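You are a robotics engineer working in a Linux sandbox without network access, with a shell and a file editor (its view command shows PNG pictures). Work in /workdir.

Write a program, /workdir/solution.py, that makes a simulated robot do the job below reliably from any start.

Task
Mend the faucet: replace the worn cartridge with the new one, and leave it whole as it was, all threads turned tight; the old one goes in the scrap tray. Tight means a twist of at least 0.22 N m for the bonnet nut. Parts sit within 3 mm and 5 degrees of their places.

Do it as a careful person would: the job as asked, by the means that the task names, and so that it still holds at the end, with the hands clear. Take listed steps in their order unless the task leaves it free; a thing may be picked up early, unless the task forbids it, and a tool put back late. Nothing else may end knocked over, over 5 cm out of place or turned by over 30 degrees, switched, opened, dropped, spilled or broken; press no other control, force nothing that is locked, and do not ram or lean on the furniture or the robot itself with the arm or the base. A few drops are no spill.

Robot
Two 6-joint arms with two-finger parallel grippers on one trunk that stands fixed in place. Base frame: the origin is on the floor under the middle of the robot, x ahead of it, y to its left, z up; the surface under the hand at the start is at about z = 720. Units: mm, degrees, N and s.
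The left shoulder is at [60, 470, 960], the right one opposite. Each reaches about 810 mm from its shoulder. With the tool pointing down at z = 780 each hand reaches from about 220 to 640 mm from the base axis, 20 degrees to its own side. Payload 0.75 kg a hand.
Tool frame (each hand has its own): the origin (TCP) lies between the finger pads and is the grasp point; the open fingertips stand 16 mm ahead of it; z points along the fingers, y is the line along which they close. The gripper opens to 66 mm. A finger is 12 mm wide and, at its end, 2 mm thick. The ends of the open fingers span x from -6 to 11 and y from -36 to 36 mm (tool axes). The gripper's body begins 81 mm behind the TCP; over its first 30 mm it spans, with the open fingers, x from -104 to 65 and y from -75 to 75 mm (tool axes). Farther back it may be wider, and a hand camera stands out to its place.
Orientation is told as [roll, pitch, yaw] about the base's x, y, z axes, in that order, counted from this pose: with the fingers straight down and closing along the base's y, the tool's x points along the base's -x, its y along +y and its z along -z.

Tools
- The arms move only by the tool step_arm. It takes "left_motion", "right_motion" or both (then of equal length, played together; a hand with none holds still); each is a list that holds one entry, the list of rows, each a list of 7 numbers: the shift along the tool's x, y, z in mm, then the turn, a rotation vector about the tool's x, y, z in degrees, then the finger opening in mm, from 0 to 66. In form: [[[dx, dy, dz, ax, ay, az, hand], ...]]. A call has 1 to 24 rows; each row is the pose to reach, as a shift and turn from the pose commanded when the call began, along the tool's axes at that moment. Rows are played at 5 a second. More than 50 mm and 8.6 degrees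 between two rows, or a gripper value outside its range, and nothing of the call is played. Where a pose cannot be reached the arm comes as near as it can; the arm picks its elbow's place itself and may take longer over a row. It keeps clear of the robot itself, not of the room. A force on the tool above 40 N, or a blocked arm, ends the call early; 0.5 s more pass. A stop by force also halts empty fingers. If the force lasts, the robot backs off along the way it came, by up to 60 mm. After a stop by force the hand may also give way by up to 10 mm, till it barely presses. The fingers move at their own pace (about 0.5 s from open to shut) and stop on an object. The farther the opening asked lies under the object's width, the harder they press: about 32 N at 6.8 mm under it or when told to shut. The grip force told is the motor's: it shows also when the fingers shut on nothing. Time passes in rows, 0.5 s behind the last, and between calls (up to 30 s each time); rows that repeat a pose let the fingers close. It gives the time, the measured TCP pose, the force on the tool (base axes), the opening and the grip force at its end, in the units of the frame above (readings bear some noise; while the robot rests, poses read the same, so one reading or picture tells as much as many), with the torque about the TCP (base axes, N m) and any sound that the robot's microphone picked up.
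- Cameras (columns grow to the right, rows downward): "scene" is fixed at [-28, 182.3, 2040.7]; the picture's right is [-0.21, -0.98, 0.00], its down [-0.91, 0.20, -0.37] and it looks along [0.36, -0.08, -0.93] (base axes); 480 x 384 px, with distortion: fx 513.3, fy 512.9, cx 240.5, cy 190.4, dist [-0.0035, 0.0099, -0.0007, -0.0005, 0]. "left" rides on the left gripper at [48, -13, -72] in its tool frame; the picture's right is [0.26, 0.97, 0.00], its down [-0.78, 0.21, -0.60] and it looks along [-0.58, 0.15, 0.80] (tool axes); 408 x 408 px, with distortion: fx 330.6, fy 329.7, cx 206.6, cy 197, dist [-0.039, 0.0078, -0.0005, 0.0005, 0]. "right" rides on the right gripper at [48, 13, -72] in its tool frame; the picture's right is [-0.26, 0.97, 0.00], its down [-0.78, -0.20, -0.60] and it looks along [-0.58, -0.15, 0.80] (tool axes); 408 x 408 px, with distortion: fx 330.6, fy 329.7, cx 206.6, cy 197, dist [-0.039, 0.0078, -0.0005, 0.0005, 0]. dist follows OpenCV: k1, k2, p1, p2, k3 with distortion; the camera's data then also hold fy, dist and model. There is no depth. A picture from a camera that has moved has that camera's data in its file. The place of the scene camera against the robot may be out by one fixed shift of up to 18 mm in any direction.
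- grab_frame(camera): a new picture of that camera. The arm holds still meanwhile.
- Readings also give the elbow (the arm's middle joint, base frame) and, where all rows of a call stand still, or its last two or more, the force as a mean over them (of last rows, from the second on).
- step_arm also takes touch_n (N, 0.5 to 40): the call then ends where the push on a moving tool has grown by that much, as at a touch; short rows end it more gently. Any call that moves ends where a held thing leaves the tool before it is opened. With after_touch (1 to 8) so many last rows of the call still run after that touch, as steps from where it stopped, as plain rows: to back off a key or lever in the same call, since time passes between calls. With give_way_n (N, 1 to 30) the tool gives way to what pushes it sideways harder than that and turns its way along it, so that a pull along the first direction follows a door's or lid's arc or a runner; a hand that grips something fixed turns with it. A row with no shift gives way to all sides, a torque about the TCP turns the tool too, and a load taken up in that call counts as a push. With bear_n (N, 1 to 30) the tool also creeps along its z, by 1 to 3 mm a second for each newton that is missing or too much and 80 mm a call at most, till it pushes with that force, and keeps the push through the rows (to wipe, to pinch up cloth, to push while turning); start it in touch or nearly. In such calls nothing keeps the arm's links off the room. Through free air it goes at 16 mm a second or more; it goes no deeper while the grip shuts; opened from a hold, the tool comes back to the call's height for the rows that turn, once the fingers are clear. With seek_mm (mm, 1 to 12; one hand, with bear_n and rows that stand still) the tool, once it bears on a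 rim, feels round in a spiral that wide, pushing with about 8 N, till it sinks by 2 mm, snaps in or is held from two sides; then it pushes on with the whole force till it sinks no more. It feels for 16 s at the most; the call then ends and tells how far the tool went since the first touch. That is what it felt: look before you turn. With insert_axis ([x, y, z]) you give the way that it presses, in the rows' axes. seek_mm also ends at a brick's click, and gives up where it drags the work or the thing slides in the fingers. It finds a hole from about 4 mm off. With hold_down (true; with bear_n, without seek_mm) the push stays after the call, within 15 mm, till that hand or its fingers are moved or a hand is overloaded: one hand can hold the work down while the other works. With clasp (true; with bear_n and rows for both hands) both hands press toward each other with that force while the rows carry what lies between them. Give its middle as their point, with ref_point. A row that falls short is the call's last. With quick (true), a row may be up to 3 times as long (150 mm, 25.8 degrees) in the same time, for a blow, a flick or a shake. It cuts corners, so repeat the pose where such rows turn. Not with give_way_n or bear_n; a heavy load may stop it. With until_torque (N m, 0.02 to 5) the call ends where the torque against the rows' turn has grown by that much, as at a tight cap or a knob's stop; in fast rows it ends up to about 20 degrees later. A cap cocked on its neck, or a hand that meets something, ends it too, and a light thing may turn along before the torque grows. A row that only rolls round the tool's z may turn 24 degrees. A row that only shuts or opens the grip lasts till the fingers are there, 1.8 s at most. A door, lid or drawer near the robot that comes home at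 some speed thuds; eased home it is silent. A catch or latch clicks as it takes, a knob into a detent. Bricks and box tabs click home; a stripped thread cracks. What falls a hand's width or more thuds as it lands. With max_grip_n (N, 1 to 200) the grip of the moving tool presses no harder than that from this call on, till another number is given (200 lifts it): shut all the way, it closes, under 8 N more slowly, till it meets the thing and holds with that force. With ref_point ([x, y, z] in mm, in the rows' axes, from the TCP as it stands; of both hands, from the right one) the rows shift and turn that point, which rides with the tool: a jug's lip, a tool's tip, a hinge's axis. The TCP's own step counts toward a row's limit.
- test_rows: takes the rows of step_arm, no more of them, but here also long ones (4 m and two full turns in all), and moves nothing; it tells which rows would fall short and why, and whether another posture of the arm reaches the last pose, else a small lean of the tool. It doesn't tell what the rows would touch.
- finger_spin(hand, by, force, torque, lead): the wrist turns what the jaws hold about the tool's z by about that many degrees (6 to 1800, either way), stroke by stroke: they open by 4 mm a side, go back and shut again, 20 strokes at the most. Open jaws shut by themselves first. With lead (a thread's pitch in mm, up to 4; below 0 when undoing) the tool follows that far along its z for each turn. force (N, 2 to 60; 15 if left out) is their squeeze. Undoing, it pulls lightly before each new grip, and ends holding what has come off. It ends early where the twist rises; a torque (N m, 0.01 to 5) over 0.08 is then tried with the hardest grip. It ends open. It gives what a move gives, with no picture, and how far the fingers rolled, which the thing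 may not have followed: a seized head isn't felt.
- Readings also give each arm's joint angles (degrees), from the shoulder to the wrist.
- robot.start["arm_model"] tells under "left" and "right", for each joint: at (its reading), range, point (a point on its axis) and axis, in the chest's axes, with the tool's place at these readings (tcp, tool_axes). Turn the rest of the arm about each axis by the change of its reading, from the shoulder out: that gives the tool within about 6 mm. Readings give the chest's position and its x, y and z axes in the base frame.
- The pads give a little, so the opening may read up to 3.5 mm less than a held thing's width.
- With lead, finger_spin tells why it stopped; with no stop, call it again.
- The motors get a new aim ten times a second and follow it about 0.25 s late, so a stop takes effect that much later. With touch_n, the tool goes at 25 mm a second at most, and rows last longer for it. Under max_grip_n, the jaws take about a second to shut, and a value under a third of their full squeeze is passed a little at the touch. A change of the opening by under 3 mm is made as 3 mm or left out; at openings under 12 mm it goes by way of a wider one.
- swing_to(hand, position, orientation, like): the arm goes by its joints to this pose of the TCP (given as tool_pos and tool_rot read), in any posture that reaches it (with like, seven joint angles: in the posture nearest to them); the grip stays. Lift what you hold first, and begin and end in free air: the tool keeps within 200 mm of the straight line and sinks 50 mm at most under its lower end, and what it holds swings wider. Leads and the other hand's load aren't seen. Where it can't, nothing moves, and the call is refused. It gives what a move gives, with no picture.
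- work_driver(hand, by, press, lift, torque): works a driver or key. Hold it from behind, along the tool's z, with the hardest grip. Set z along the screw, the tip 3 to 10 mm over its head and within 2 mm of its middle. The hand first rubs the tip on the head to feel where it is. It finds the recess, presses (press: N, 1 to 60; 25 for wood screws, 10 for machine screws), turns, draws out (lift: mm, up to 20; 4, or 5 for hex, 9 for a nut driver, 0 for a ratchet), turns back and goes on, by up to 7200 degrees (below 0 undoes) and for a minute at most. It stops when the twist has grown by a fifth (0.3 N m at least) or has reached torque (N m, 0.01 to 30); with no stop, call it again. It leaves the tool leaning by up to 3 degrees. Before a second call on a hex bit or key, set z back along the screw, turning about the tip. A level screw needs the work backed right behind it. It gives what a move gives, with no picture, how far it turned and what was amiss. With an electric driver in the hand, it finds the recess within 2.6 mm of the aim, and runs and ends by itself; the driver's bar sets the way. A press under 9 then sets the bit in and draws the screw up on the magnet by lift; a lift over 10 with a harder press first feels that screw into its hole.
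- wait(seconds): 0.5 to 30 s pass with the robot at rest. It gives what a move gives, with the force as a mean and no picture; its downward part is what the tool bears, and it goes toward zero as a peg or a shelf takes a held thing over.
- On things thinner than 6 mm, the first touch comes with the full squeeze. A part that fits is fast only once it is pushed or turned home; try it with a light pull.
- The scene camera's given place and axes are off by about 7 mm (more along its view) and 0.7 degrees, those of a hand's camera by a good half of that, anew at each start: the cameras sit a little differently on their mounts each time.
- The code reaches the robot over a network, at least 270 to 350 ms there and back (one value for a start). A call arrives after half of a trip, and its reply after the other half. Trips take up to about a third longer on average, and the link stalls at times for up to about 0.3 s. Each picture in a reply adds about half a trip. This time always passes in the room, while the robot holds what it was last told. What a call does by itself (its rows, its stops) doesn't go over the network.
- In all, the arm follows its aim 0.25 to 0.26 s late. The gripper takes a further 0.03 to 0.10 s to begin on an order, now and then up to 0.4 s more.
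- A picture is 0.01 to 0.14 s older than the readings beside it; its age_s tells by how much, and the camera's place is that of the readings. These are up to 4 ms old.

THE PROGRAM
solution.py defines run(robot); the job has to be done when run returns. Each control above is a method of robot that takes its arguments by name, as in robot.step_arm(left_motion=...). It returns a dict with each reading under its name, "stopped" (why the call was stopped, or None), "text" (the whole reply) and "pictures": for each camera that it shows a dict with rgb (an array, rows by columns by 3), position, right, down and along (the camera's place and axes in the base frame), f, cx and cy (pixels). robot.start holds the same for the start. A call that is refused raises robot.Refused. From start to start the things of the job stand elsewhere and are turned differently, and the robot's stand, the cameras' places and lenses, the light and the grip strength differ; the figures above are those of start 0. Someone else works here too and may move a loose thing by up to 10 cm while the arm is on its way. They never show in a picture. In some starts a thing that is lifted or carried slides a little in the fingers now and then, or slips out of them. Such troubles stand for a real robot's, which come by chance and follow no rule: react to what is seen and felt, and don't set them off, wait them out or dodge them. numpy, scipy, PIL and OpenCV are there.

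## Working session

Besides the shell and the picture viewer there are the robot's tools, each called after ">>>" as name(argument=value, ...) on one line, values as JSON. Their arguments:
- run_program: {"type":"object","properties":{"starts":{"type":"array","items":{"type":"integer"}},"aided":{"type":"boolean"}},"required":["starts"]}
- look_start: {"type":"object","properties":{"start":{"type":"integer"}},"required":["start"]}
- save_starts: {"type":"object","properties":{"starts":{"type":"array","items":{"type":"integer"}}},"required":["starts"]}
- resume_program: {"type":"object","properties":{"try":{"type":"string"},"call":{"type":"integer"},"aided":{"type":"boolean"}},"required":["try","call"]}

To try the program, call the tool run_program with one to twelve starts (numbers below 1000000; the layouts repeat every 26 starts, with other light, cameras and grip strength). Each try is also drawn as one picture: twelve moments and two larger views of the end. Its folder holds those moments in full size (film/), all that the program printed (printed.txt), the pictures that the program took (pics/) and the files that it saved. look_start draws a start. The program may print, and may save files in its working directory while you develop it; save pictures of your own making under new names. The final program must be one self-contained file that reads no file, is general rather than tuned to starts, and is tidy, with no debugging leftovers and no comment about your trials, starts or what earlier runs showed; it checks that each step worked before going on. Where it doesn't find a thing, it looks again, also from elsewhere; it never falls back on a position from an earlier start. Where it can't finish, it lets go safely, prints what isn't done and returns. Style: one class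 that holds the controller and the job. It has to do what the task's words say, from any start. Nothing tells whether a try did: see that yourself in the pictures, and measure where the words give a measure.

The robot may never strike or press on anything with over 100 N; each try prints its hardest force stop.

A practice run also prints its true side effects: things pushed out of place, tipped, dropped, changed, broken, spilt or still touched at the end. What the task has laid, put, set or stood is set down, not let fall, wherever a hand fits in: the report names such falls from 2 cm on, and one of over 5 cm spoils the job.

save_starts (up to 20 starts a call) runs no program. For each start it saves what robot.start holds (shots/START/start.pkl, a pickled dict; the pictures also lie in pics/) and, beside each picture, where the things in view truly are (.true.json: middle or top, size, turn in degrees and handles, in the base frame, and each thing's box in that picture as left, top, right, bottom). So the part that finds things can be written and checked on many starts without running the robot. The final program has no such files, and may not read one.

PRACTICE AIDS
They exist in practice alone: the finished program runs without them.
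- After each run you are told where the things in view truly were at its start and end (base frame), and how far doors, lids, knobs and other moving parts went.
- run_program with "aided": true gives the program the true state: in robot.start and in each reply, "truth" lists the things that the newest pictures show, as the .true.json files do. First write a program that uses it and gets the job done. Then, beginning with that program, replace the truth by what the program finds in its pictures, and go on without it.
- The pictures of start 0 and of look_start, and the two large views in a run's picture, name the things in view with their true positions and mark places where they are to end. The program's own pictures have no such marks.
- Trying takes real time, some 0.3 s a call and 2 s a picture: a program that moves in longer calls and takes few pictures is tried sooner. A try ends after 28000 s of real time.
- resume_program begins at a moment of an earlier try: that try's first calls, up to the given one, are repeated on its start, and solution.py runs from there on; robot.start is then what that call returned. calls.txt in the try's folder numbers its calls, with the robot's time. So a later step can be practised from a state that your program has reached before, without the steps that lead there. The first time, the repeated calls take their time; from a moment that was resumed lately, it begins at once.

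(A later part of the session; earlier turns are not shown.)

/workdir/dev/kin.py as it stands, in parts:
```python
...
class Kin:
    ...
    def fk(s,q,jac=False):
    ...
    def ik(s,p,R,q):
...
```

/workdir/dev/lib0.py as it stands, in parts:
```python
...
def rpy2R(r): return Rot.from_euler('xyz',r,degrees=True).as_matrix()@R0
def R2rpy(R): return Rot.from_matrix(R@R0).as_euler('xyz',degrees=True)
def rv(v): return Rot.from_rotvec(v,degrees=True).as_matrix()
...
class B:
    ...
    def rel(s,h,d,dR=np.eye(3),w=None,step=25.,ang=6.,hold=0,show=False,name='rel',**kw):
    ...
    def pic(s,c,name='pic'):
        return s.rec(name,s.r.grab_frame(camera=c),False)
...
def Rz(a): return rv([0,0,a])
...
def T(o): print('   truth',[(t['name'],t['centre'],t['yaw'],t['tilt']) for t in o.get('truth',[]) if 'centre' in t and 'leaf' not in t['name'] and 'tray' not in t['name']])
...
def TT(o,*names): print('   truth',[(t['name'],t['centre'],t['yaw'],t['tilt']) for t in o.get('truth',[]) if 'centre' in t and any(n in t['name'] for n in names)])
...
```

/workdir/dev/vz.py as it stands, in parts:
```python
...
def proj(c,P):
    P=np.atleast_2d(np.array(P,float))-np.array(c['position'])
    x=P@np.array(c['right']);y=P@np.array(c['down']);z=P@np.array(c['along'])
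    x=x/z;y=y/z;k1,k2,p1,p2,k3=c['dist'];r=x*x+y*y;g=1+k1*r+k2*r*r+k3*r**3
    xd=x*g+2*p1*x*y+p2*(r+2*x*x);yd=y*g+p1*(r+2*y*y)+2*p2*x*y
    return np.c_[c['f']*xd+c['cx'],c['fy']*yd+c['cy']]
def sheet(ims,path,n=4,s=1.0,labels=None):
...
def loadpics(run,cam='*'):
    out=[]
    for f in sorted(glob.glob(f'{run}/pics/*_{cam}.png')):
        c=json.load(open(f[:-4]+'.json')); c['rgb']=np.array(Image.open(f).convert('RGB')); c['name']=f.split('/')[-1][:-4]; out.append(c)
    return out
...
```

View /workdir/v/a.png

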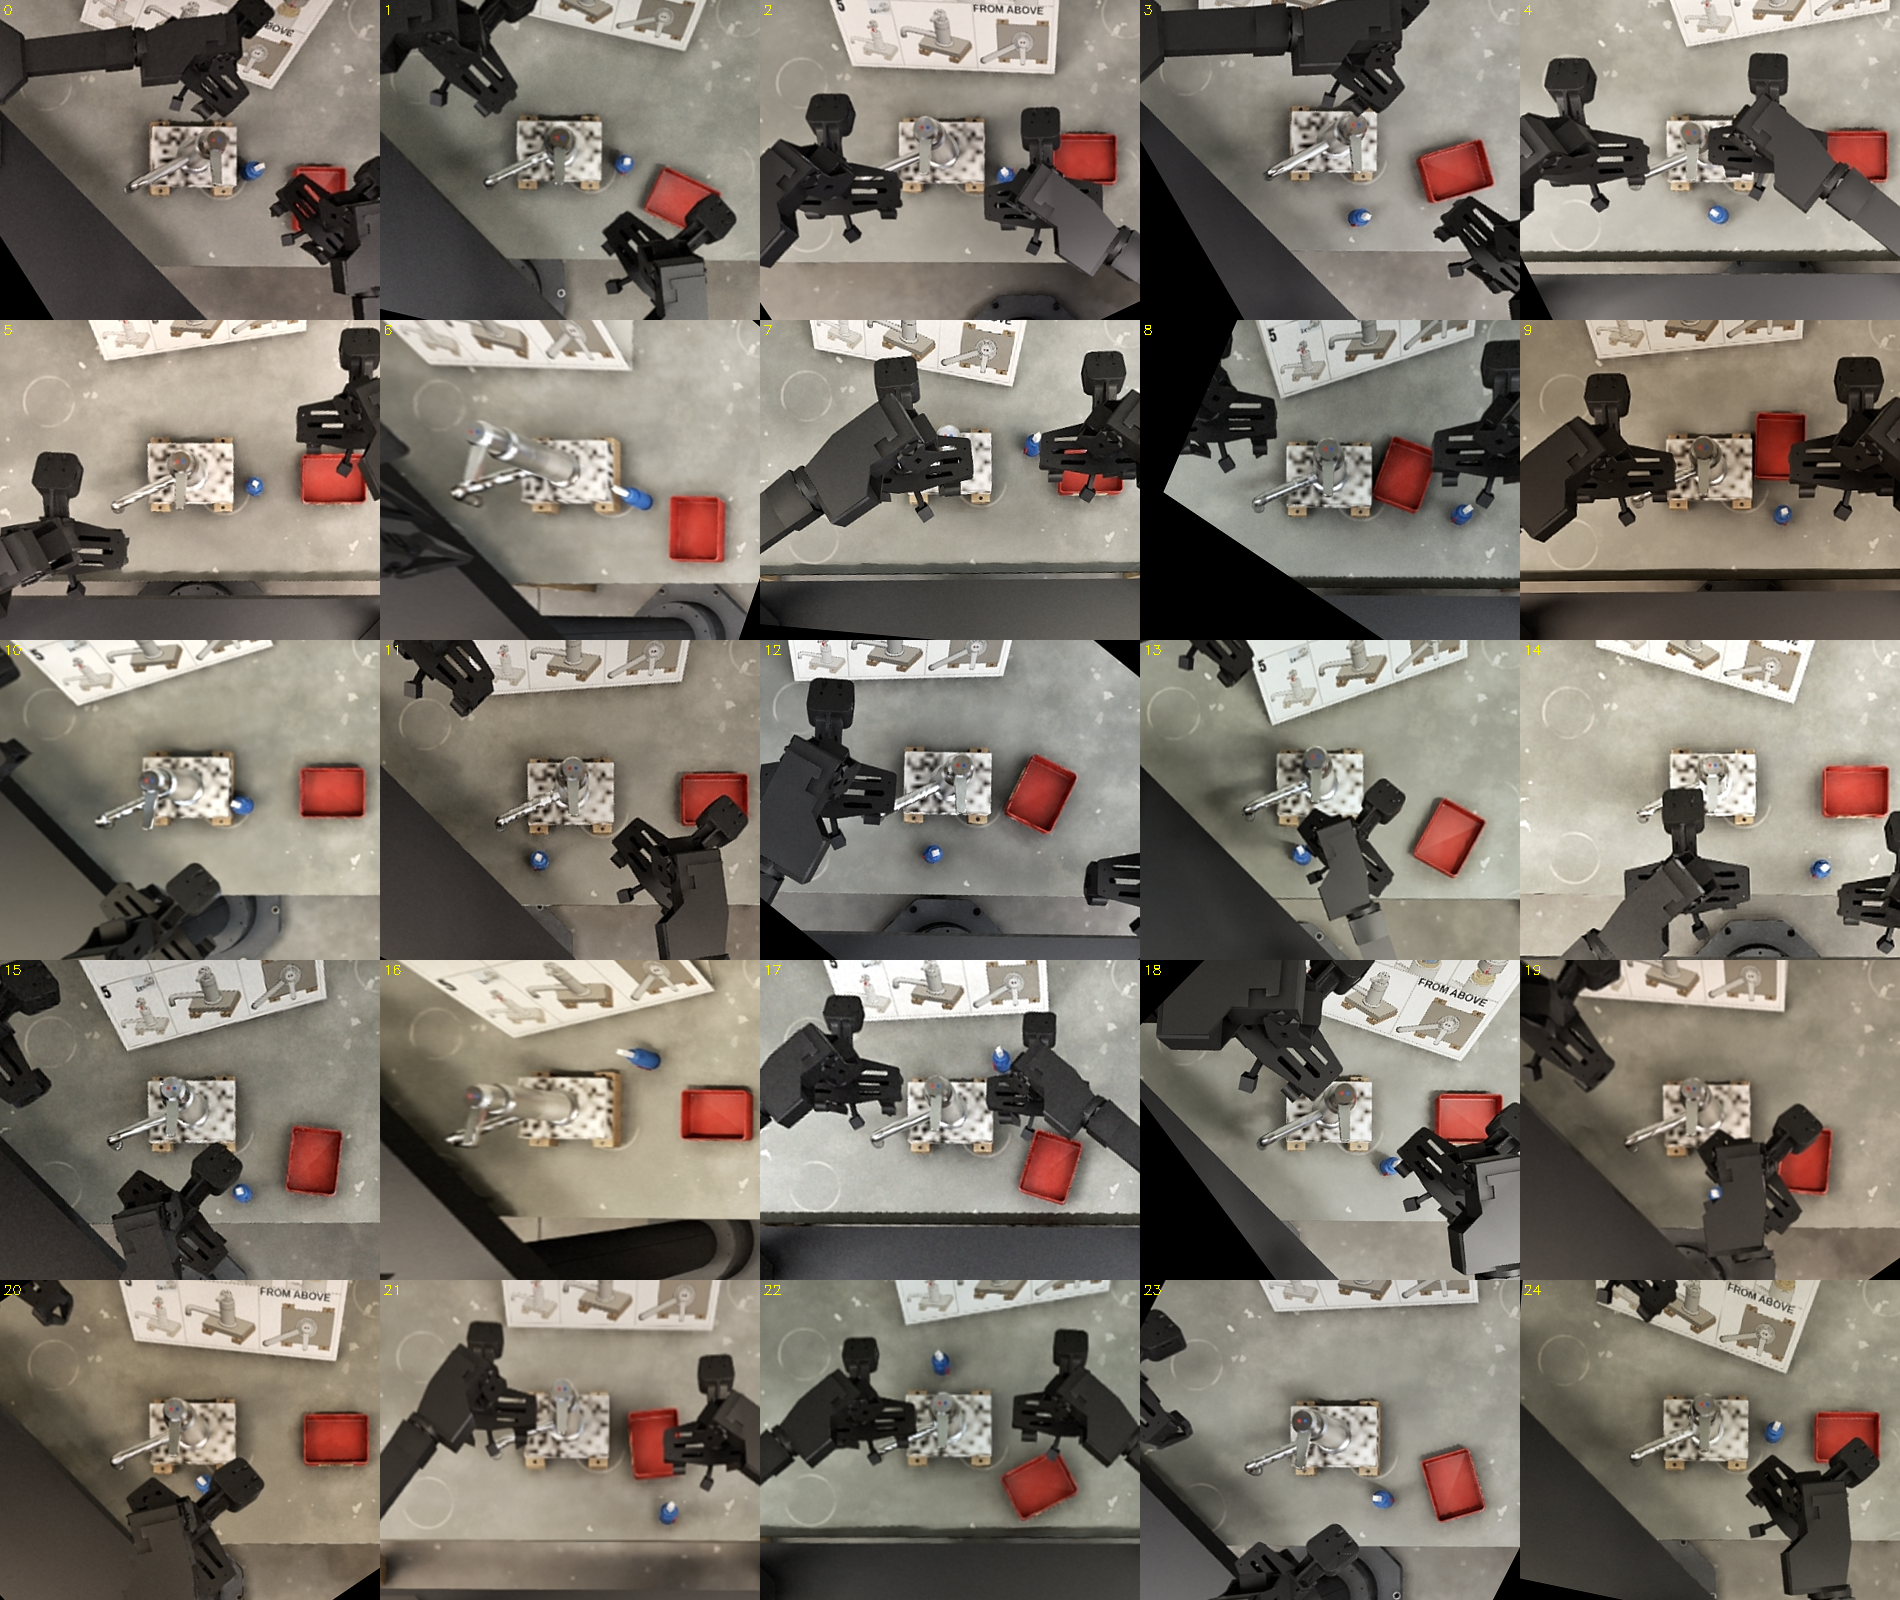

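```bash
cd /workdir; cat > dev/a7.py <<'E'
import sys; sys.path.insert(0,'dev')
from kin import *; import pickle
from lib0 import *
np.set_printoptions(precision=2,suppress=True,linewidth=220,floatmode='fixed',sign=' ')
for s in (4,9):
  st,data=pickle.load(open(f'runs/013_start{s}/log.pkl','rb'))
  segs=[i for i,d in enumerate(data) if d[1]=='swing']+[len(data)]
  for a,b in zip(segs,segs[1:]):
    E=[];Tq=[]
    for h,k,qc,o in data[a:b]:
        K=Kin(st,h); q=np.array(o[h+'_joint angles'])[J]
        q,_=K.ik(np.array(o[h+'_tool_pos']),rpy2R(o[h+'_tool_rot']),q)
        Jm=K.fk(q,True)[2]
        tau=Jm[:3].T@np.array(o[h+'_ft_force'])/1000*180/np.pi+Jm[3:].T@np.array(o[h+'_moment'])
        E.append(qc-q);Tq.append(tau)
    E=np.array(E);Tq=np.array(Tq)
    print(s,h,q)
    for j in range(6):
        c=np.polyfit(E[:,j],Tq[:,j],1); print('  J',j+1,'Nm/deg %.3f off %.3f  res %.3f  sd tau %.3f  e0 %.2f'%(c[0],c[1],np.std(Tq[:,j]-np.polyval(c,E[:,j])),Tq[:,j].std(),-c[1]/c[0]),np.percentile(Tq[:,j],[3,50,97]),np.percentile(E[:,j],[3,50,97]))
E
python dev/a7.py
```

```text
4 left [ 48.78  33.59  59.64   2.91  86.31  47.49]
  J 1 Nm/deg -1.692 off -0.148  res 0.257  sd tau 0.357  e0 -0.09 [-0.70 -0.03  0.57] [-0.31 -0.09  0.18]
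  J 2 Nm/deg -0.051 off 0.575  res 1.276  sd tau 1.277  e0 11.25 [-1.72  0.74  2.50] [-2.70 -0.99 -0.19]
  J 3 Nm/deg -4.470 off -1.201  res 1.886  sd tau 2.568  e0 -0.27 [-3.88  1.05  4.34] [-1.07 -0.45  0.28]
  J 4 Nm/deg -0.230 off 0.017  res 0.157  sd tau 0.162  e0 0.07 [-0.32 -0.00  0.28] [-0.27  0.03  0.35]
  J 5 Nm/deg 0.785 off 0.452  res 1.850  sd tau 1.859  e0 -0.58 [-3.00  0.41  3.25] [-0.48 -0.04  0.39]
  J 6 Nm/deg -0.098 off 0.003  res 0.027  sd tau 0.034  e0 0.03 [-0.06  0.01  0.06] [-0.33 -0.06  0.37]
4 left [  32.42   13.85  131.62    2.00   37.31   35.33]
  J 1 Nm/deg -0.621 off 0.029  res 0.256  sd tau 0.276  e0 0.05 [-0.46 -0.01  0.58] [-0.29  0.05  0.32]
  J 2 Nm/deg -1.156 off -0.591  res 0.736  sd tau 1.007  e0 -0.51 [-1.51  0.34  2.17] [-1.70 -0.64  0.01]
  J 3 Nm/deg -4.979 off -0.824  res 0.941  sd tau 1.706  e0 -0.17 [-2.43  0.30  2.91] [-0.69 -0.27  0.29]
  J 4 Nm/deg -0.251 off -0.021  res 0.104  sd tau 0.114  e0 -0.08 [-0.19  0.03  0.21] [-0.48 -0.09  0.29]
  J 5 Nm/deg -1.063 off 0.068  res 0.788  sd tau 0.830  e0 0.06 [-1.33  0.15  1.55] [-0.44 -0.08  0.42]
  J 6 Nm/deg -0.073 off 0.013  res 0.055  sd tau 0.059  e0 0.18 [-0.10 -0.01  0.10] [-0.35  0.06  0.74]
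4 right [  29.27    8.64  122.69    1.73   50.38   29.00]
  J 1 Nm/deg -0.851 off 0.040  res 0.211  sd tau 0.239  e0 0.05 [-0.35 -0.01  0.45] [-0.19 -0.02  0.22]
  J 2 Nm/deg -1.249 off -0.746  res 0.784  sd tau 1.060  e0 -0.60 [-1.47  0.11  1.83] [-1.73 -0.39  0.02]
  J 3 Nm/deg -3.921 off -0.982  res 0.876  sd tau 1.748  e0 -0.25 [-2.54  0.61  3.32] [-0.97 -0.35  0.20]
  J 4 Nm/deg -0.287 off 0.008  res 0.113  sd tau 0.123  e0 0.03 [-0.16 -0.02  0.25] [-0.32  0.01  0.35]
  J 5 Nm/deg -0.297 off 0.178  res 0.818  sd tau 0.822  e0 0.60 [-1.43  0.21  1.61] [-0.37  0.08  0.46]
  J 6 Nm/deg -0.025 off -0.001  res 0.037  sd tau 0.037  e0 -0.03 [-0.06 -0.01  0.07] [-0.34  0.04  0.39]
9 left [ 48.74  33.69  59.58   2.86  86.76  47.57]
  J 1 Nm/deg -1.056 off 0.013  res 0.304  sd tau 0.321  e0 0.01 [-0.56  0.06  0.57] [-0.18  0.00  0.13]
  J 2 Nm/deg -0.206 off 0.392  res 1.355  sd tau 1.367  e0 1.90 [-1.86  0.62  2.68] [-2.91 -1.04 -0.25]
  J 3 Nm/deg -4.563 off -1.587  res 2.001  sd tau 2.619  e0 -0.35 [-4.01  0.93  4.73] [-1.14 -0.46  0.23]
  J 4 Nm/deg -0.293 off -0.000  res 0.131  sd tau 0.140  e0 -0.00 [-0.22  0.00  0.26] [-0.28  0.02  0.26]
  J 5 Nm/deg -0.995 off 0.290  res 1.873  sd tau 1.892  e0 0.29 [-2.89  0.34  3.50] [-0.42  0.01  0.59]
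  J 6 Nm/deg -0.078 off 0.000  res 0.026  sd tau 0.030  e0 0.00 [-0.05  0.01  0.06] [-0.33 -0.02  0.27]
9 left [  32.43   13.69  131.64    1.74   37.57   35.75]
  J 1 Nm/deg -0.403 off 0.005  res 0.252  sd tau 0.261  e0 0.01 [-0.50  0.03  0.38] [-0.27  0.04  0.37]
  J 2 Nm/deg -1.209 off -0.533  res 0.746  sd tau 1.106  e0 -0.44 [-1.52  0.27  2.31] [-1.79 -0.63  0.14]
  J 3 Nm/deg -4.453 off -0.883  res 1.113  sd tau 1.827  e0 -0.20 [-2.73  0.36  3.00] [-0.82 -0.35  0.29]
  J 4 Nm/deg -0.127 off 0.010  res 0.097  sd tau 0.102  e0 0.08 [-0.18  0.01  0.22] [-0.34 -0.02  0.38]
  J 5 Nm/deg -0.985 off 0.078  res 0.809  sd tau 0.867  e0 0.08 [-1.39  0.26  1.43] [-0.59 -0.03  0.51]
  J 6 Nm/deg -0.051 off 0.011  res 0.053  sd tau 0.056  e0 0.22 [-0.10  0.02  0.10] [-0.60  0.02  0.69]
9 right [  29.18    8.44  122.92    1.43   50.14   29.40]
  J 1 Nm/deg -0.638 off 0.021  res 0.181  sd tau 0.195  e0 0.03 [-0.34  0.00  0.41] [-0.23 -0.00  0.23]
  J 2 Nm/deg -0.939 off -0.543  res 0.622  sd tau 0.913  e0 -0.58 [-1.36  0.08  1.52] [-1.97 -0.30  0.12]
  J 3 Nm/deg -4.064 off -1.249  res 1.019  sd tau 1.564  e0 -0.31 [-2.24 -0.00  2.98] [-0.86 -0.34  0.10]
  J 4 Nm/deg -0.385 off -0.003  res 0.100  sd tau 0.115  e0 -0.01 [-0.19 -0.02  0.22] [-0.25  0.01  0.30]
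  J 5 Nm/deg -0.871 off 0.130  res 0.805  sd tau 0.838  e0 0.15 [-1.43  0.12  1.54] [-0.42  0.10  0.52]
  J 6 Nm/deg -0.044 off -0.007  res 0.044  sd tau 0.045  e0 -0.16 [-0.08 -0.01  0.08] [-0.34 -0.04  0.45]
```

```bash
cd /workdir; cat > dev/a7.py <<'E'
import sys; sys.path.insert(0,'dev')
from kin import *; import pickle
from lib0 import *
np.set_printoptions(precision=2,suppress=True,linewidth=220,floatmode='fixed',sign=' ')
for s in (4,9):
  st,data=pickle.load(open(f'runs/013_start{s}/log.pkl','rb'))
  segs=[i for i,d in enumerate(data) if d[1]=='swing']+[len(data)]
  for a,b in list(zip(segs,segs[1:]))[:2]:
    E=[];W=[];Tq=[]
    for h,k,qc,o in data[a:b]:
        K=Kin(st,h); q=np.array(o[h+'_joint angles'])[J]
        q,_=K.ik(np.array(o[h+'_tool_pos']),rpy2R(o[h+'_tool_rot']),q)
        Jm=K.fk(q,True)[2]; Jm[:3]*=180/np.pi/1000
        E.append(qc-q);W.append(np.r_[o[h+'_ft_force'],o[h+'_moment']])
        pw=K.fk(q)[1][:,2]*-.2
        Jw=Jm[:3]+np.cross(Jm[3:].T,pw).T
        Tq.append(Jw.T@W[-1][:3]+Jm[3:].T@W[-1][3:])
    E=np.array(E);W=np.array(W);Tq=np.array(Tq)
    A=np.c_[E,np.ones(len(E))]
    M=np.linalg.lstsq(A,W,rcond=None)[0]; print(s,h,q); print(M.T); print('res',(W-A@M).std(0),'sd',W.std(0))
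    M=np.linalg.lstsq(A,Tq,rcond=None)[0]; print('about wrist'); print(M.T); print('res',(Tq-A@M).std(0),'sd',Tq.std(0))
E
python dev/a7.py
```

```text
4 left [ 48.78  33.59  59.64   2.91  86.31  47.49]
[[-1.48 -4.92  7.93 -1.62  3.59 -2.99 -3.81]
 [ 6.45  5.46 -9.26  2.88 -4.92  3.47  4.46]
 [-1.44  0.78  5.36 -1.19  1.77 -1.69  2.17]
 [-0.06 -0.01 -0.09  0.11 -0.54 -0.13 -0.06]
 [-0.14 -0.01 -0.10 -0.17 -0.38 -0.12 -0.06]
 [-0.06 -0.00 -0.01 -0.10 -0.02 -0.13 -0.00]]
res [ 3.18  3.51  1.86  0.14  0.11  0.02] sd [ 6.47  7.21  2.62  0.18  0.14  0.03]
about wrist
[[-1.67  0.04  0.11 -0.46  0.14 -0.11 -0.01]
 [-0.53 -1.88 -0.46 -0.12 -0.14 -0.11 -2.36]
 [ 0.44 -0.13 -1.92  0.37 -1.07  0.52 -0.62]
 [-0.06 -0.01 -0.02 -0.20  0.08 -0.00 -0.00]
 [-0.13 -0.02 -0.13 -0.03 -0.65 -0.18 -0.09]
 [-0.07 -0.00 -0.02 -0.09 -0.02 -0.12 -0.01]]
res [ 0.23  0.31  0.48  0.05  0.17  0.02] sd [ 0.34  1.54  0.81  0.07  0.22  0.03]
4 left [  32.42   13.85  131.62    2.00   37.31   35.33]
[[ 4.36 -3.42  9.95 -1.01  2.63 -3.27 -0.38]
 [ 0.53  2.17 -5.95  2.08 -1.59  1.64  0.41]
 [-0.11  5.09  2.09  0.93 -2.34  0.26  3.67]
 [ 0.03  0.02  0.03  0.12 -0.36 -0.01  0.01]
 [ 0.01  0.02 -0.01 -0.13 -0.52 -0.15 -0.03]
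 [-0.02 -0.01  0.02 -0.26  0.01 -0.16  0.00]]
res [ 1.44  0.97  1.06  0.09  0.14  0.03] sd [ 3.64  2.28  3.43  0.13  0.19  0.06]
about wrist
[[-0.88  0.03 -0.21 -0.08 -0.06  0.29 -0.04]
 [ 0.16 -1.71 -0.07 -0.40  0.21 -0.38 -1.15]
 [-0.79  0.03 -3.07  0.26 -0.91  0.67 -0.56]
 [-0.03 -0.00  0.00 -0.31  0.01 -0.18 -0.01]
 [ 0.02  0.03  0.01 -0.04 -0.64 -0.13 -0.02]
 [-0.01 -0.01  0.02 -0.27 -0.00 -0.17 -0.00]]
res [ 0.22  0.25  0.34  0.04  0.16  0.04] sd [ 0.26  1.06  0.96  0.07  0.23  0.06]
9 left [ 48.74  33.69  59.58   2.86  86.76  47.57]
[[ -0.11  -4.37   8.32   1.69  10.08  -0.86  -2.61]
 [  4.38   4.91  -9.35  -1.47 -12.12   0.27   3.03]
 [ -2.73   0.78   5.09   0.37   4.30   0.62   2.19]
 [  0.02   0.02  -0.11   0.25  -0.38   0.03   0.01]
 [  0.03   0.01  -0.12  -0.17  -0.33   0.03  -0.03]
 [ -0.04  -0.01  -0.00  -0.07  -0.01  -0.07  -0.01]]
res [ 3.45  3.48  1.81  0.12  0.12  0.02] sd [ 6.41  7.01  2.68  0.16  0.15  0.03]
about wrist
[[-1.22  0.02  0.00 -0.06  0.17  0.15  0.03]
 [ 0.49 -1.71 -0.35  0.29  0.56 -0.27 -2.01]
 [ 0.68 -0.12 -1.93 -0.08 -1.91  0.02 -0.67]
 [ 0.00 -0.01 -0.02 -0.29  0.00  0.00 -0.03]
 [ 0.03  0.02 -0.15  0.07 -0.49  0.04 -0.01]
 [-0.06 -0.01 -0.00 -0.06 -0.01 -0.06 -0.01]]
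res [ 0.31  0.33  0.49  0.04  0.17  0.02] sd [ 0.33  1.47  0.90  0.06  0.21  0.03]
9 left [  32.43   13.69  131.64    1.74   37.57   35.75]
[[ 6.08 -2.99  9.89  4.65  3.39  0.75  0.23]
 [-0.76  1.68 -6.74 -1.92 -2.47 -1.42 -0.55]
 [ 0.96  4.91  1.66  0.49 -2.05  0.12  3.15]
 [ 0.13  0.01  0.00  0.22 -0.25  0.14 -0.01]
 [ 0.18 -0.01  0.03  0.27 -0.47  0.14 -0.02]
 [-0.03  0.01  0.03 -0.15 -0.04 -0.10  0.03]]
res [ 1.38  1.20  0.71  0.09  0.12  0.04] sd [ 3.71  2.57  3.62  0.13  0.19  0.06]
about wrist
[[-0.80  0.07 -0.01 -0.16  0.09  0.33  0.07]
 [ 0.18 -1.66  0.12  0.42  0.30  0.21 -0.94]
 [-1.25 -0.12 -3.05 -0.91 -1.11 -0.18 -0.71]
 [-0.03  0.00  0.04 -0.14 -0.07 -0.11  0.02]
 [ 0.22 -0.00  0.03  0.36 -0.53  0.20 -0.02]
 [-0.03  0.01  0.04 -0.14 -0.05 -0.10  0.03]]
res [ 0.22  0.16  0.36  0.04  0.15  0.04] sd [ 0.25  1.14  1.04  0.06  0.23  0.06]
```

```bash
cd /workdir; cat runs/005_start4/calls.txt | sed -n 70,100p | cut -c1-200; cat > dev/e12.py <<'E'
import sys; sys.path.insert(0,'/workdir/dev')
from lib0 import *
from kin import *
def run(robot):
    b=B(robot); h='left'; b.w[h]=0.
    rng=np.random.default_rng(1); data=[]
    b.rel(h,[0,0,40],step=5); b.rel(h,[-30,30,60],step=10); b.pic('left'); b.pic('scene')
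    robot.swing_to(hand='right',position=[250,-450,1050],orientation=[0,0,0])
    K=Kin(pickle.load(open('/workdir/shots/4/start.pkl','rb')),h)
    n=0
    while n<110:
        if n<50: P=np.array([rng.uniform(260,440),rng.uniform(-50,400),rng.uniform(985,1080)])
        else: P=np.array([rng.uniform(260,420),rng.uniform(320,480),rng.uniform(800,980)])
        if n==50: P=np.array([300,380,1000.])
        if n==49: P=np.array([300,380,1020.])
        R=rv([*rng.normal(size=2)*(10 if n%2 else 1),0])@rpy2R([0,0,rng.uniform(-170,90)])
        q,e=K.ik(P,R,[45,30,70,0,80,45+R2rpy(R)[2]])
        if e>.5 or q[2]<25: continue
        try: o=robot.swing_to(hand=h,position=P.tolist(),orientation=R2rpy(R).tolist(),like=np.insert(q,2,0).tolist())
        except robot.Refused as e: print(e); n+=1; continue
        o=robot.wait(seconds=.5); n+=1
        data.append(o); TT(o,'lever')
    pickle.dump(data,open('log.pkl','wb'))
E
cp dev/e12.py solution.py
```

```text
70 84.1 s grab_frame
71 85.5 s step_arm
72 86.9 s step_arm
73 87.2 s grab_frame
74 87.7 s grab_frame
75 89.3 s step_arm
76 90.5 s step_arm
77 92.0 s step_arm
78 92.3 s grab_frame
79 92.7 s grab_frame
```

>>> resume_program(try="005_start4", call=77, aided=true)

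```text
start 4: the program ran to its end; ended at 497 s after 225 calls; force stops 0; side effects: faucet lever is still touched; picture: runs/014_start4/film.png
truly, at the start (base frame, mm): new cartridge middle [295.0, 37.0, 758.0], turned 145.0 degrees; trim dome middle [420.0, 50.0, 856.0], turned -90.0 degrees; faucet lever middle [389.0, 50.0, 892.0], turned -90.0 degrees; scrap tray top [410.0, -240.0, 724.0], turned -90.0 degrees; scrap tray middle [410.0, -240.0, 734.0], turned -90.0 degrees
truly, at the end (base frame, mm): new cartridge middle [295.0, 37.0, 758.0], turned 145.0 degrees; bonnet nut middle [420.0, 50.0, 852.0], turned -90.0 degrees; trim dome middle [420.0, 50.0, 856.0], turned -90.0 degrees; faucet lever middle [372.0, 473.0, 843.0], turned -148.0 degrees; worn cartridge middle [419.0, 50.0, 853.0], turned -90.0 degrees; scrap tray top [410.0, -240.0, 724.0], turned -90.0 degrees; scrap tray middle [410.0, -240.0, 734.0], turned -90.0 degrees
305.0, 432.0, 827.0], -21.0, 13)]
   truth [('faucet lever', [428.0, 351.0, 938.0], 105.0, 4)]
   truth [('faucet lever', [256.0, 428.0, 809.0], -69.0, 3)]
   truth [('faucet lever', [315.0, 366.0, 861.0], -179.0, 2)]
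   truth [('faucet lever', [345.0, 430.0, 939.0], -137.0, 10)]
   truth [('faucet lever', [321.0, 485.0, 826.0], -150.0, 3)]
   truth [('faucet lever', [321.0, 411.0, 874.0], -103.0, 22)]
   truth [('faucet lever', [371.0, 310.0, 854.0], -5.0, 4)]
   truth [('faucet lever', [239.0, 452.0, 959.0], -86.0, 13)]
   truth [('faucet lever', [397.0, 430.0, 938.0], 123.0, 4)]
   truth [('faucet lever', [375.0, 444.0, 826.0], -97.0, 12)]
   truth [('faucet lever', [342.0, 367.0, 824.0], 116.0, 3)]
   truth [('faucet lever', [248.0, 472.0, 890.0], -121.0, 4)]
   truth [('faucet lever', [325.0, 326.0, 873.0], -21.0, 2)]
   truth [('faucet lever', [272.0, 451.0, 876.0], -121.0, 18)]
   truth [('faucet lever', [287.0, 451.0, 959.0], -72.0, 2)]
   truth [('faucet lever', [366.0, 484.0, 847.0], -133.0, 9)]
   truth [('faucet lever', [283.0, 483.0, 856.0], -171.0, 2)]
   truth [('faucet lever', [334.0, 381.0, 808.0], 155.0, 15)]
   truth [('faucet lever', [257.0, 388.0, 808.0], -118.0, 2)]
   truth [('faucet lever', [381.0, 478.0, 970.0], -129.0, 20)]
   truth [('faucet lever', [298.0, 341.0, 890.0], 99.0, 6)]
   truth [('faucet lever', [264.0, 450.0, 831.0], -105.0, 8)]
   truth [('faucet lever', [362.0, 368.0, 902.0], -111.0, 1)]
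   truth [('faucet lever', [363.0, 338.0, 879.0], -56.0, 19)]
   truth [('faucet lever', [441.0, 414.0, 851.0], 128.0, 5)]
   truth [('faucet lever', [355.0, 478.0, 954.0], 164.0, 11)]
   truth [('faucet lever', [248.0, 385.0, 939.0], -77.0, 2)]
   truth [('faucet lever', [267.0, 403.0, 942.0], -48.0, 10)]
   truth [('faucet lever', [384.0, 391.0, 850.0], 173.0, 4)]
   truth [('faucet lever', [340.0, 351.0, 872.0], -107.0, 19)]
   truth [('faucet lever', [343.0, 417.0, 946.0], -146.0, 3)]
   truth [('faucet lever', [351.0, 372.0, 852.0], -54.0, 9)]
   truth [('faucet lever', [330.0, 380.0, 931.0], 136.0, 3)]
   truth [('faucet lever', [388.0, 353.0, 839.0], -19.0, 30)]
   truth [('faucet lever', [305.0, 382.0, 924.0], 110.0, 3)]
   truth [('faucet lever', [365.0, 362.0, 850.0], -71.0, 8)]
   truth [('faucet lever', [300.0, 343.0, 860.0], -36.0, 1)]
   truth [('faucet lever', [368.0, 386.0, 919.0], -77.0, 17)]
   truth [('faucet lever', [395.0, 358.0, 821.0], 145.0, 3)]
   truth [('faucet lever', [372.0, 473.0, 843.0], -148.0, 9)]
```

```bash
cd /workdir; ls runs/014_start4; cat > dev/a8.py <<'E'
import sys; sys.path.insert(0,'dev')
from kin import *; import pickle
from lib0 import *
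from scipy.optimize import least_squares
np.set_printoptions(precision=2,suppress=True,linewidth=220,floatmode='fixed',sign=' ')
st=pickle.load(open('shots/4/start.pkl','rb')); K=Kin(st,'left'); h='left'
data=pickle.load(open('runs/014_start4/log.pkl','rb'))
Q=[];C=[];Y=[];TI=[];Wd=[]
for o in data:
    t=[t for t in o['truth'] if 'lever' in t['name'] and 'centre' in t]
    if not t: continue
    t=t[0]
    q,_=K.ik(np.array(o[h+'_tool_pos']),rpy2R(o[h+'_tool_rot']),np.array(o[h+'_joint angles'])[J])
    Q.append(q);C.append(t['centre']);Y.append(t['yaw']);TI.append(t['tilt']);Wd.append(o['left_width'])
Q=np.array(Q);C=np.array(C);print(len(Q),Q.min(0),Q.max(0),min(Wd),max(Wd))
def grav(q):
    Jm=K.fk(q,True)[2]
    return Jm[2]*180/np.pi/500
G=np.array([grav(q) for q in Q])
def mk(use):
  def res(x,show=False):
    out=[]
    for q,c,y,ti,g in zip(Q,C,Y,TI,G):
        dq=x[:6].copy()
        if 'flex' in use: dq=dq+x[12:18]*g
        if 'gain' in use: dq=dq+x[18:24]*(q-Q.mean(0))/100
        p,R=K.fk(q+dq)
        if 'base' in use:
            s=np.array([60,470,960]); B=rv(x[27:30]); p=s+B@(p-s)+x[24:27]; R=B@R
        if 'link' in use:
            q2=q+dq; a=np.radians(q2[1]); 
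            rad=np.array([np.cos(np.radians(-q2[0])),np.sin(np.radians(-q2[0])),0]); up=np.array([0,0,1.])
            p=p+x[30]*(np.sin(a)*rad+np.cos(a)*up)+x[31]*(np.sin(a+np.radians(q2[2]))*rad+np.cos(a+np.radians(q2[2]))*up)
        Ro=R@rv(x[9:12])@np.diag([-1,1,-1.])@Rz(-90)
        e=c-(p+R@x[6:9])
        out.append(np.r_[e,((np.degrees(np.arctan2(Ro[1,0],Ro[0,0]))-y+180)%360-180),np.degrees(np.arccos(Ro[2,2]))-ti])
    out=np.array(out)
    if show: print('rms',out.std(0)); return out
    return np.r_[out.ravel()/.3,x/30]
  return res
for use in ((),('flex',),('gain',),('base',),('link',),('flex','gain'),('flex','base'),('flex','link'),('flex','gain','base','link')):
    f=mk(use); x=np.zeros(32); x[6]=30
    o=least_squares(f,x,loss='soft_l1',max_nfev=12); print(use); x=o.x; print(' dq',x[:6],'obj',x[6:12],'\n flex',x[12:18],'gain',x[18:24],'\n base',x[24:30],'link',x[30:]); r=f(o.x,True)
E
time python dev/a8.py
```

```text
calls.txt
film
film.png
log.pkl
pics
printed.txt
solution.py
110 [  -0.91  -34.24   29.78  -48.02   17.44 -146.68] [  67.99   44.58  150.16   25.65  112.33  144.08] 43.0 43.2
()
 dq [ 1.33 -0.03  0.36 -2.58 -1.08  0.28] obj [30.94  0.14 -1.13  1.38  1.29 -0.15] 
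 flex [ 0.00  0.00  0.00  0.00  0.00  0.00] gain [ 0.00  0.00  0.00  0.00  0.00  0.00] 
 base [ 0.00  0.00  0.00  0.00  0.00  0.00] link [ 0.00  0.00]
rms [ 0.72  0.86  0.50  0.31  0.45]
('flex',)
 dq [ 1.31 -0.44  0.79 -2.54 -1.12  0.33] obj [30.91  0.17 -0.34  1.35  1.38 -0.06] 
 flex [-0.00 -0.35  0.77 -0.43  0.43  0.06] gain [ 0.00  0.00  0.00  0.00  0.00  0.00] 
 base [ 0.00  0.00  0.00  0.00  0.00  0.00] link [ 0.00  0.00]
rms [ 0.68  0.83  0.41  0.31  0.45]
('gain',)
 dq [ 1.31 -0.16  0.41 -2.56 -1.15 -0.32] obj [30.90 -0.15 -0.70  1.38  1.36 -0.72] 
 flex [-0.00 -0.00  0.00  0.00  0.00 -0.00] gain [-0.01  0.75  0.39  0.12  0.43  0.09] 
 base [ 0.00  0.00  0.00  0.00  0.00  0.00] link [ 0.00  0.00]
rms [ 0.59  0.89  0.41  0.31  0.45]
('base',)
 dq [ 0.46 -0.28 -0.04 -2.69 -0.98 -0.04] obj [30.85  0.24 -0.00  1.35  1.33 -0.09] 
 flex [ 0.00  0.00  0.00  0.00  0.00 -0.00] gain [ 0.00  0.00  0.00 -0.00  0.00 -0.00] 
 base [-3.06 -2.10 -0.00  0.22  0.31 -0.46] link [ 0.00  0.00]
rms [ 0.32  0.39  0.37  0.30  0.42]
('link',)
 dq [ 1.33 -0.04  0.37 -2.57 -1.01  0.05] obj [30.95  0.03  0.11  1.40  1.25 -0.37] 
 flex [ 0.00  0.00 -0.00 -0.00  0.00  0.00] gain [-0.00  0.00 -0.00  0.00  0.00  0.00] 
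 base [-0.00  0.00 -0.00  0.00  0.00  0.00] link [ 1.30  0.20]
rms [ 0.57  0.91  0.49  0.31  0.46]
('flex', 'gain')
 dq [ 1.30 -0.07  0.39 -2.54 -1.17  0.66] obj [30.91  0.38 -0.76  1.37  1.37  0.28] 
 flex [-0.00  0.12 -0.04 -0.50  1.32 -0.03] gain [-0.00  0.79  0.33  0.35  0.26  0.09] 
 base [ 0.00  0.00  0.00  0.00  0.00  0.00] link [ 0.00  0.00]
rms [ 0.57  0.87  0.41  0.31  0.46]
('flex', 'base')
 dq [ 0.46 -0.26  0.06 -2.68 -0.94 -0.05] obj [30.85  0.24 -0.02  1.36  1.32 -0.08] 
 flex [ 0.00  0.01  0.21 -0.29  0.17  0.00] gain [ 0.00 -0.00 -0.00  0.00  0.00 -0.00] 
 base [-2.96 -2.10 -0.18  0.23  0.27 -0.46] link [ 0.00  0.00]
rms [ 0.32  0.38  0.36  0.30  0.43]
('flex', 'link')
 dq [ 1.32 -0.54  0.78 -2.55 -1.04  0.27] obj [30.91  0.16  0.54  1.37  1.35 -0.13] 
 flex [-0.00 -0.43  0.68 -0.88  0.11  0.09] gain [ 0.00  0.00 -0.00 -0.00 -0.00 -0.00] 
 base [-0.00  0.00  0.00  0.00  0.00  0.00] link [ 0.93  0.40]
rms [ 0.57  0.88  0.41  0.31  0.45]
('flex', 'gain', 'base', 'link')
 dq [ 1.44 -0.14 -0.14 -2.70 -0.93 -0.11] obj [30.79  0.26  0.41  1.37  1.31 -0.05] 
 flex [-0.00  0.10 -0.09 -0.72 -0.12  0.22] gain [ 0.05  0.16  0.05  0.13  0.19  0.06] 
 base [-3.75 -2.38  0.72  0.23  0.27  0.61] link [-0.17  0.39]
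rms [ 0.31  0.32  0.35  0.29  0.42]
real	0m27.731s
user	0m33.161s
sys	0m0.132s
```

```bash
cd /workdir; cat runs/009_start4/pics/300_left.json; python - <<'E'
import pickle
st=pickle.load(open('shots/4/start.pkl','rb'))
c=st['pictures']['left']; print({k:v for k,v in c.items() if k!='rgb'}); print(st['left_tool_pos'],st['left_tool_rot'], list(st))
E
python -c "
import sys; sys.path.insert(0,'dev')
from vz import *
P=[]
for r in (9,10,11,12):
    P+=[dict(c,name=f'{r}:'+c['name']) for c in loadpics(glob.glob('runs/%03d_*'%r)[0],'left') if not c['name'].startswith('000')]
P=P[11:]
sheet([c['rgb'] for c in P[:20]],'v/t3.png',5,.95,[c['name'] for c in P[:20]])
"
```

```text
{"position": [371.6, 39.6, 946.7], "right": [-0.2543, 0.9672, 0.0029], "down": [0.7782, 0.2028, 0.5943], "along": [0.5742, 0.1534, -0.8042], "f": 330.6, "cx": 206.6, "cy": 197.0, "fy": 329.7, "dist": [-0.039, 0.0078, -0.0005, 0.0005, 0], "model": "radial", "age_s": 0.031}{'position': array([ 282.9,  114.8, 1122.5]), 'right': array([-0.2554,  0.9667,  0.0122]), 'down': array([0.7809, 0.1987, 0.5923]), 'along': array([ 0.5702,  0.1608, -0.8056]), 'f': 330.6, 'cx': 206.6, 'cy': 197.0, 'fy': 329.7, 'dist': array([-0.039 ,  0.0078, -0.0005,  0.0005,  0.    ]), 'model': 'radial', 'age_s': 0.038}
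[330.3, 128.3, 1050.0] [0.6, 0.5, 0.0] ['stopped', 'text', 't', 'left_tool_pos', 'left_tool_rot', 'left_ft_force', 'left_moment', 'left_width', 'left_finger_force', 'left_joint angles', 'left_elbow', 'right_tool_pos', 'right_tool_rot', 'right_ft_force', 'right_moment', 'right_width', 'right_finger_force', 'right_joint angles', 'right_elbow', 'chest position', 'chest axes', 'pictures', 'arm_model']
```

View /workdir/v/t3.png

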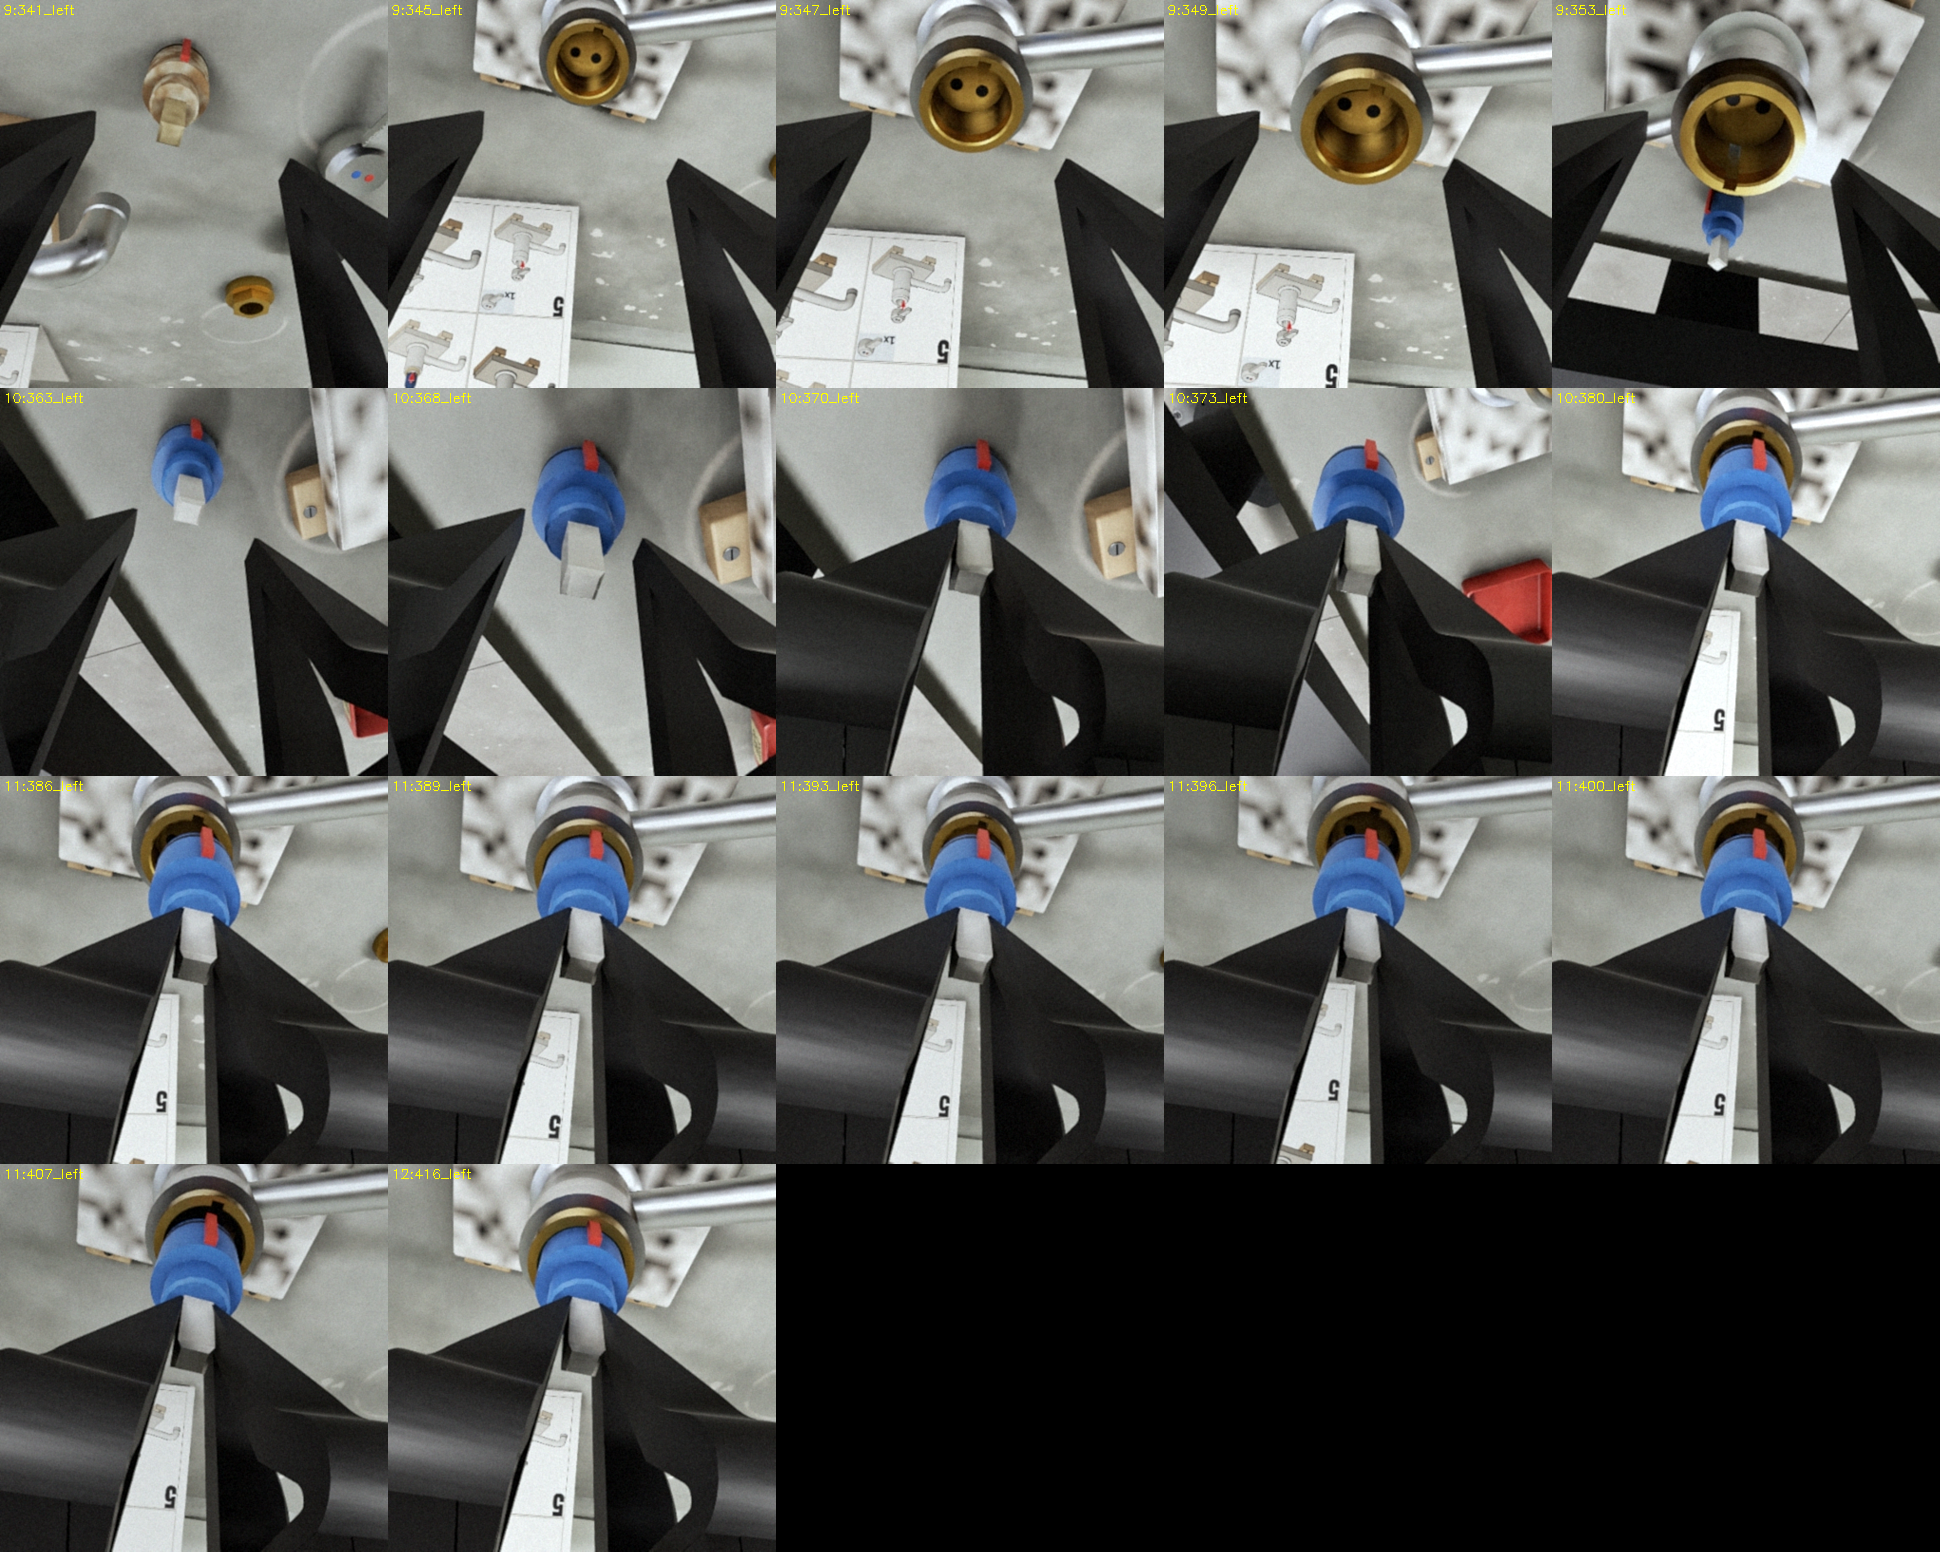

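```bash
cd /workdir; cat > dev/c4.py <<'E'
# calibrated cameras of start 4 (left hand)
import sys; sys.path.insert(0,'/workdir/dev')
from kin import *; from lib0 import *; from vz import *
from scipy.optimize import least_squares
np.set_printoptions(precision=2,suppress=True,linewidth=220,floatmode='fixed',sign=' ')
st=pickle.load(open('/workdir/shots/4/start.pkl','rb')); K=Kin(st,'left')
def camR(c): return Rot.from_matrix(np.array([c['right'],c['down'],c['along']]).T).as_matrix()
c=st['pictures']['left']; Rt=rpy2R(st['left_tool_rot']); tc=Rt.T@(c['position']-st['left_tool_pos']); Rc=Rt.T@camR(c)
DQ=np.array([0.46,-0.28,-0.04,-2.69,-0.98,-0.04]); BASE=np.array([-3.06,-2.10,0,0.22,0.31,-0.46])
def true(q,dq=DQ):
    p,R=K.fk(q+dq); s=np.array([60,470,960]); B=rv(BASE[3:]); return s+B@(p-s)+BASE[:3],B@R
PICS={}
for r in range(3,13):
    for c in loadpics(glob.glob('/workdir/runs/%03d_*'%r)[0],'left'):
        if c['name'].startswith('000'): continue
        Rr=camR(c)@Rc.T; p=np.array(c['position'])-Rr@tc; yaw=R2rpy(Rr)[2]
        if yaw>130: yaw-=360
        c['q'],e=K.ik(p,Rr,[49,45,45,0,90,49+yaw]); c['name']=f'{r}:'+c['name'][:3]
        if e>.5: print('bad',c['name'],e)
        PICS[c['name']]=c
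def cal(c,m):
    p,R=true(c['q']); Q=R@rv(m[3:6])@Rc
    return dict(c,position=p+R@(tc+m[:3]),right=Q[:,0],down=Q[:,1],along=Q[:,2],tp=p,tR=R)
def dots(rgb):
    f=cv2.GaussianBlur(rgb.astype(np.float32),(0,0),.7); r,g,b=f.transpose(2,0,1); out=[]
    for m in (r-(g+b)/2,b-(r+g)/2):
        n,l,s,ce=cv2.connectedComponentsWithStats((m>45).astype(np.uint8)); L=[]
        for i in range(1,n):
            if 25<s[i,4]<900:
                k=cv2.dilate((l==i).astype(np.uint8),np.ones((5,5)))>0; w=np.clip(m/np.percentile(m[l==i],70),0,1)*k; w[w<.2]=0
                v,u=np.indices(w.shape); L.append([(w*u).sum()/w.sum(),(w*v).sum()/w.sum(),w.sum()])
        out.append(np.array(L))
    best=min(((np.linalg.norm(a[:2]-b[:2])/np.sqrt(a[2]),tuple(a),tuple(b)) for a in out[0] for b in out[1] if .6<a[2]/b[2]<1.6))
    return np.array(best[1:])
if __name__=='__main__':
    N=[n for n in PICS if n.startswith('3:')]+['4:056','5:067','5:075']
    Dt={n:dots(PICS[n]['rgb']) for n in N}
    def res(x):
        P=np.array([[420+x[6],50+x[7]+x[9],911+x[8]],[420+x[6],50+x[7]-x[9],911+x[8]]])
        return np.r_[np.concatenate([(proj(cal(PICS[n],x),P)-Dt[n][:,:2]).ravel() for n in N])/.5,x[6:9]/.7]
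    o=least_squares(res,np.r_[np.zeros(9),5.]); print(tc,o.x); print(np.c_[o.fun[:-3].reshape(-1,4)*.5,[np.sqrt(Dt[n][0,2]/np.pi)*np.linalg.norm(cal(PICS[n],o.x)['position']-[420,50,911])/330 for n in N]]); print(np.sqrt(np.diag(np.linalg.inv(o.jac.T@o.jac))))
E
python dev/c4.py
```

```text
[ 48.03 -12.74 -72.22] [ 4.95 -0.36 -8.04  0.26 -0.07 -1.56 -0.22 -0.04 -3.83  4.94]
[[-0.30  1.10 -0.22  1.22  3.30]
 [-0.44  0.72 -0.31  0.91  3.30]
 [-0.11 -0.15 -0.11  0.04  3.07]
 [ 0.45  0.03  0.45  0.23  2.79]
 [-0.51 -0.17 -0.56  0.09  2.59]
 [-0.17 -0.35  0.02 -0.15  3.08]
 [-0.34 -0.67 -0.02 -0.56  3.18]
 [ 0.28  0.07  0.16  0.15  2.99]
 [ 0.26  0.03 -0.05  0.03  2.98]
 [ 0.23 -0.94  0.21 -0.81  3.18]
 [ 0.33 -1.14  0.21 -1.06  3.04]
 [ 0.14  0.04  0.28  0.24  2.61]
 [ 0.30 -0.32  0.14 -0.02  2.37]
 [-0.00  0.48 -0.36  0.69  2.28]]
[ 0.44  0.26  0.48  0.07  0.11  0.19  0.08  0.08  0.51  0.05]
```

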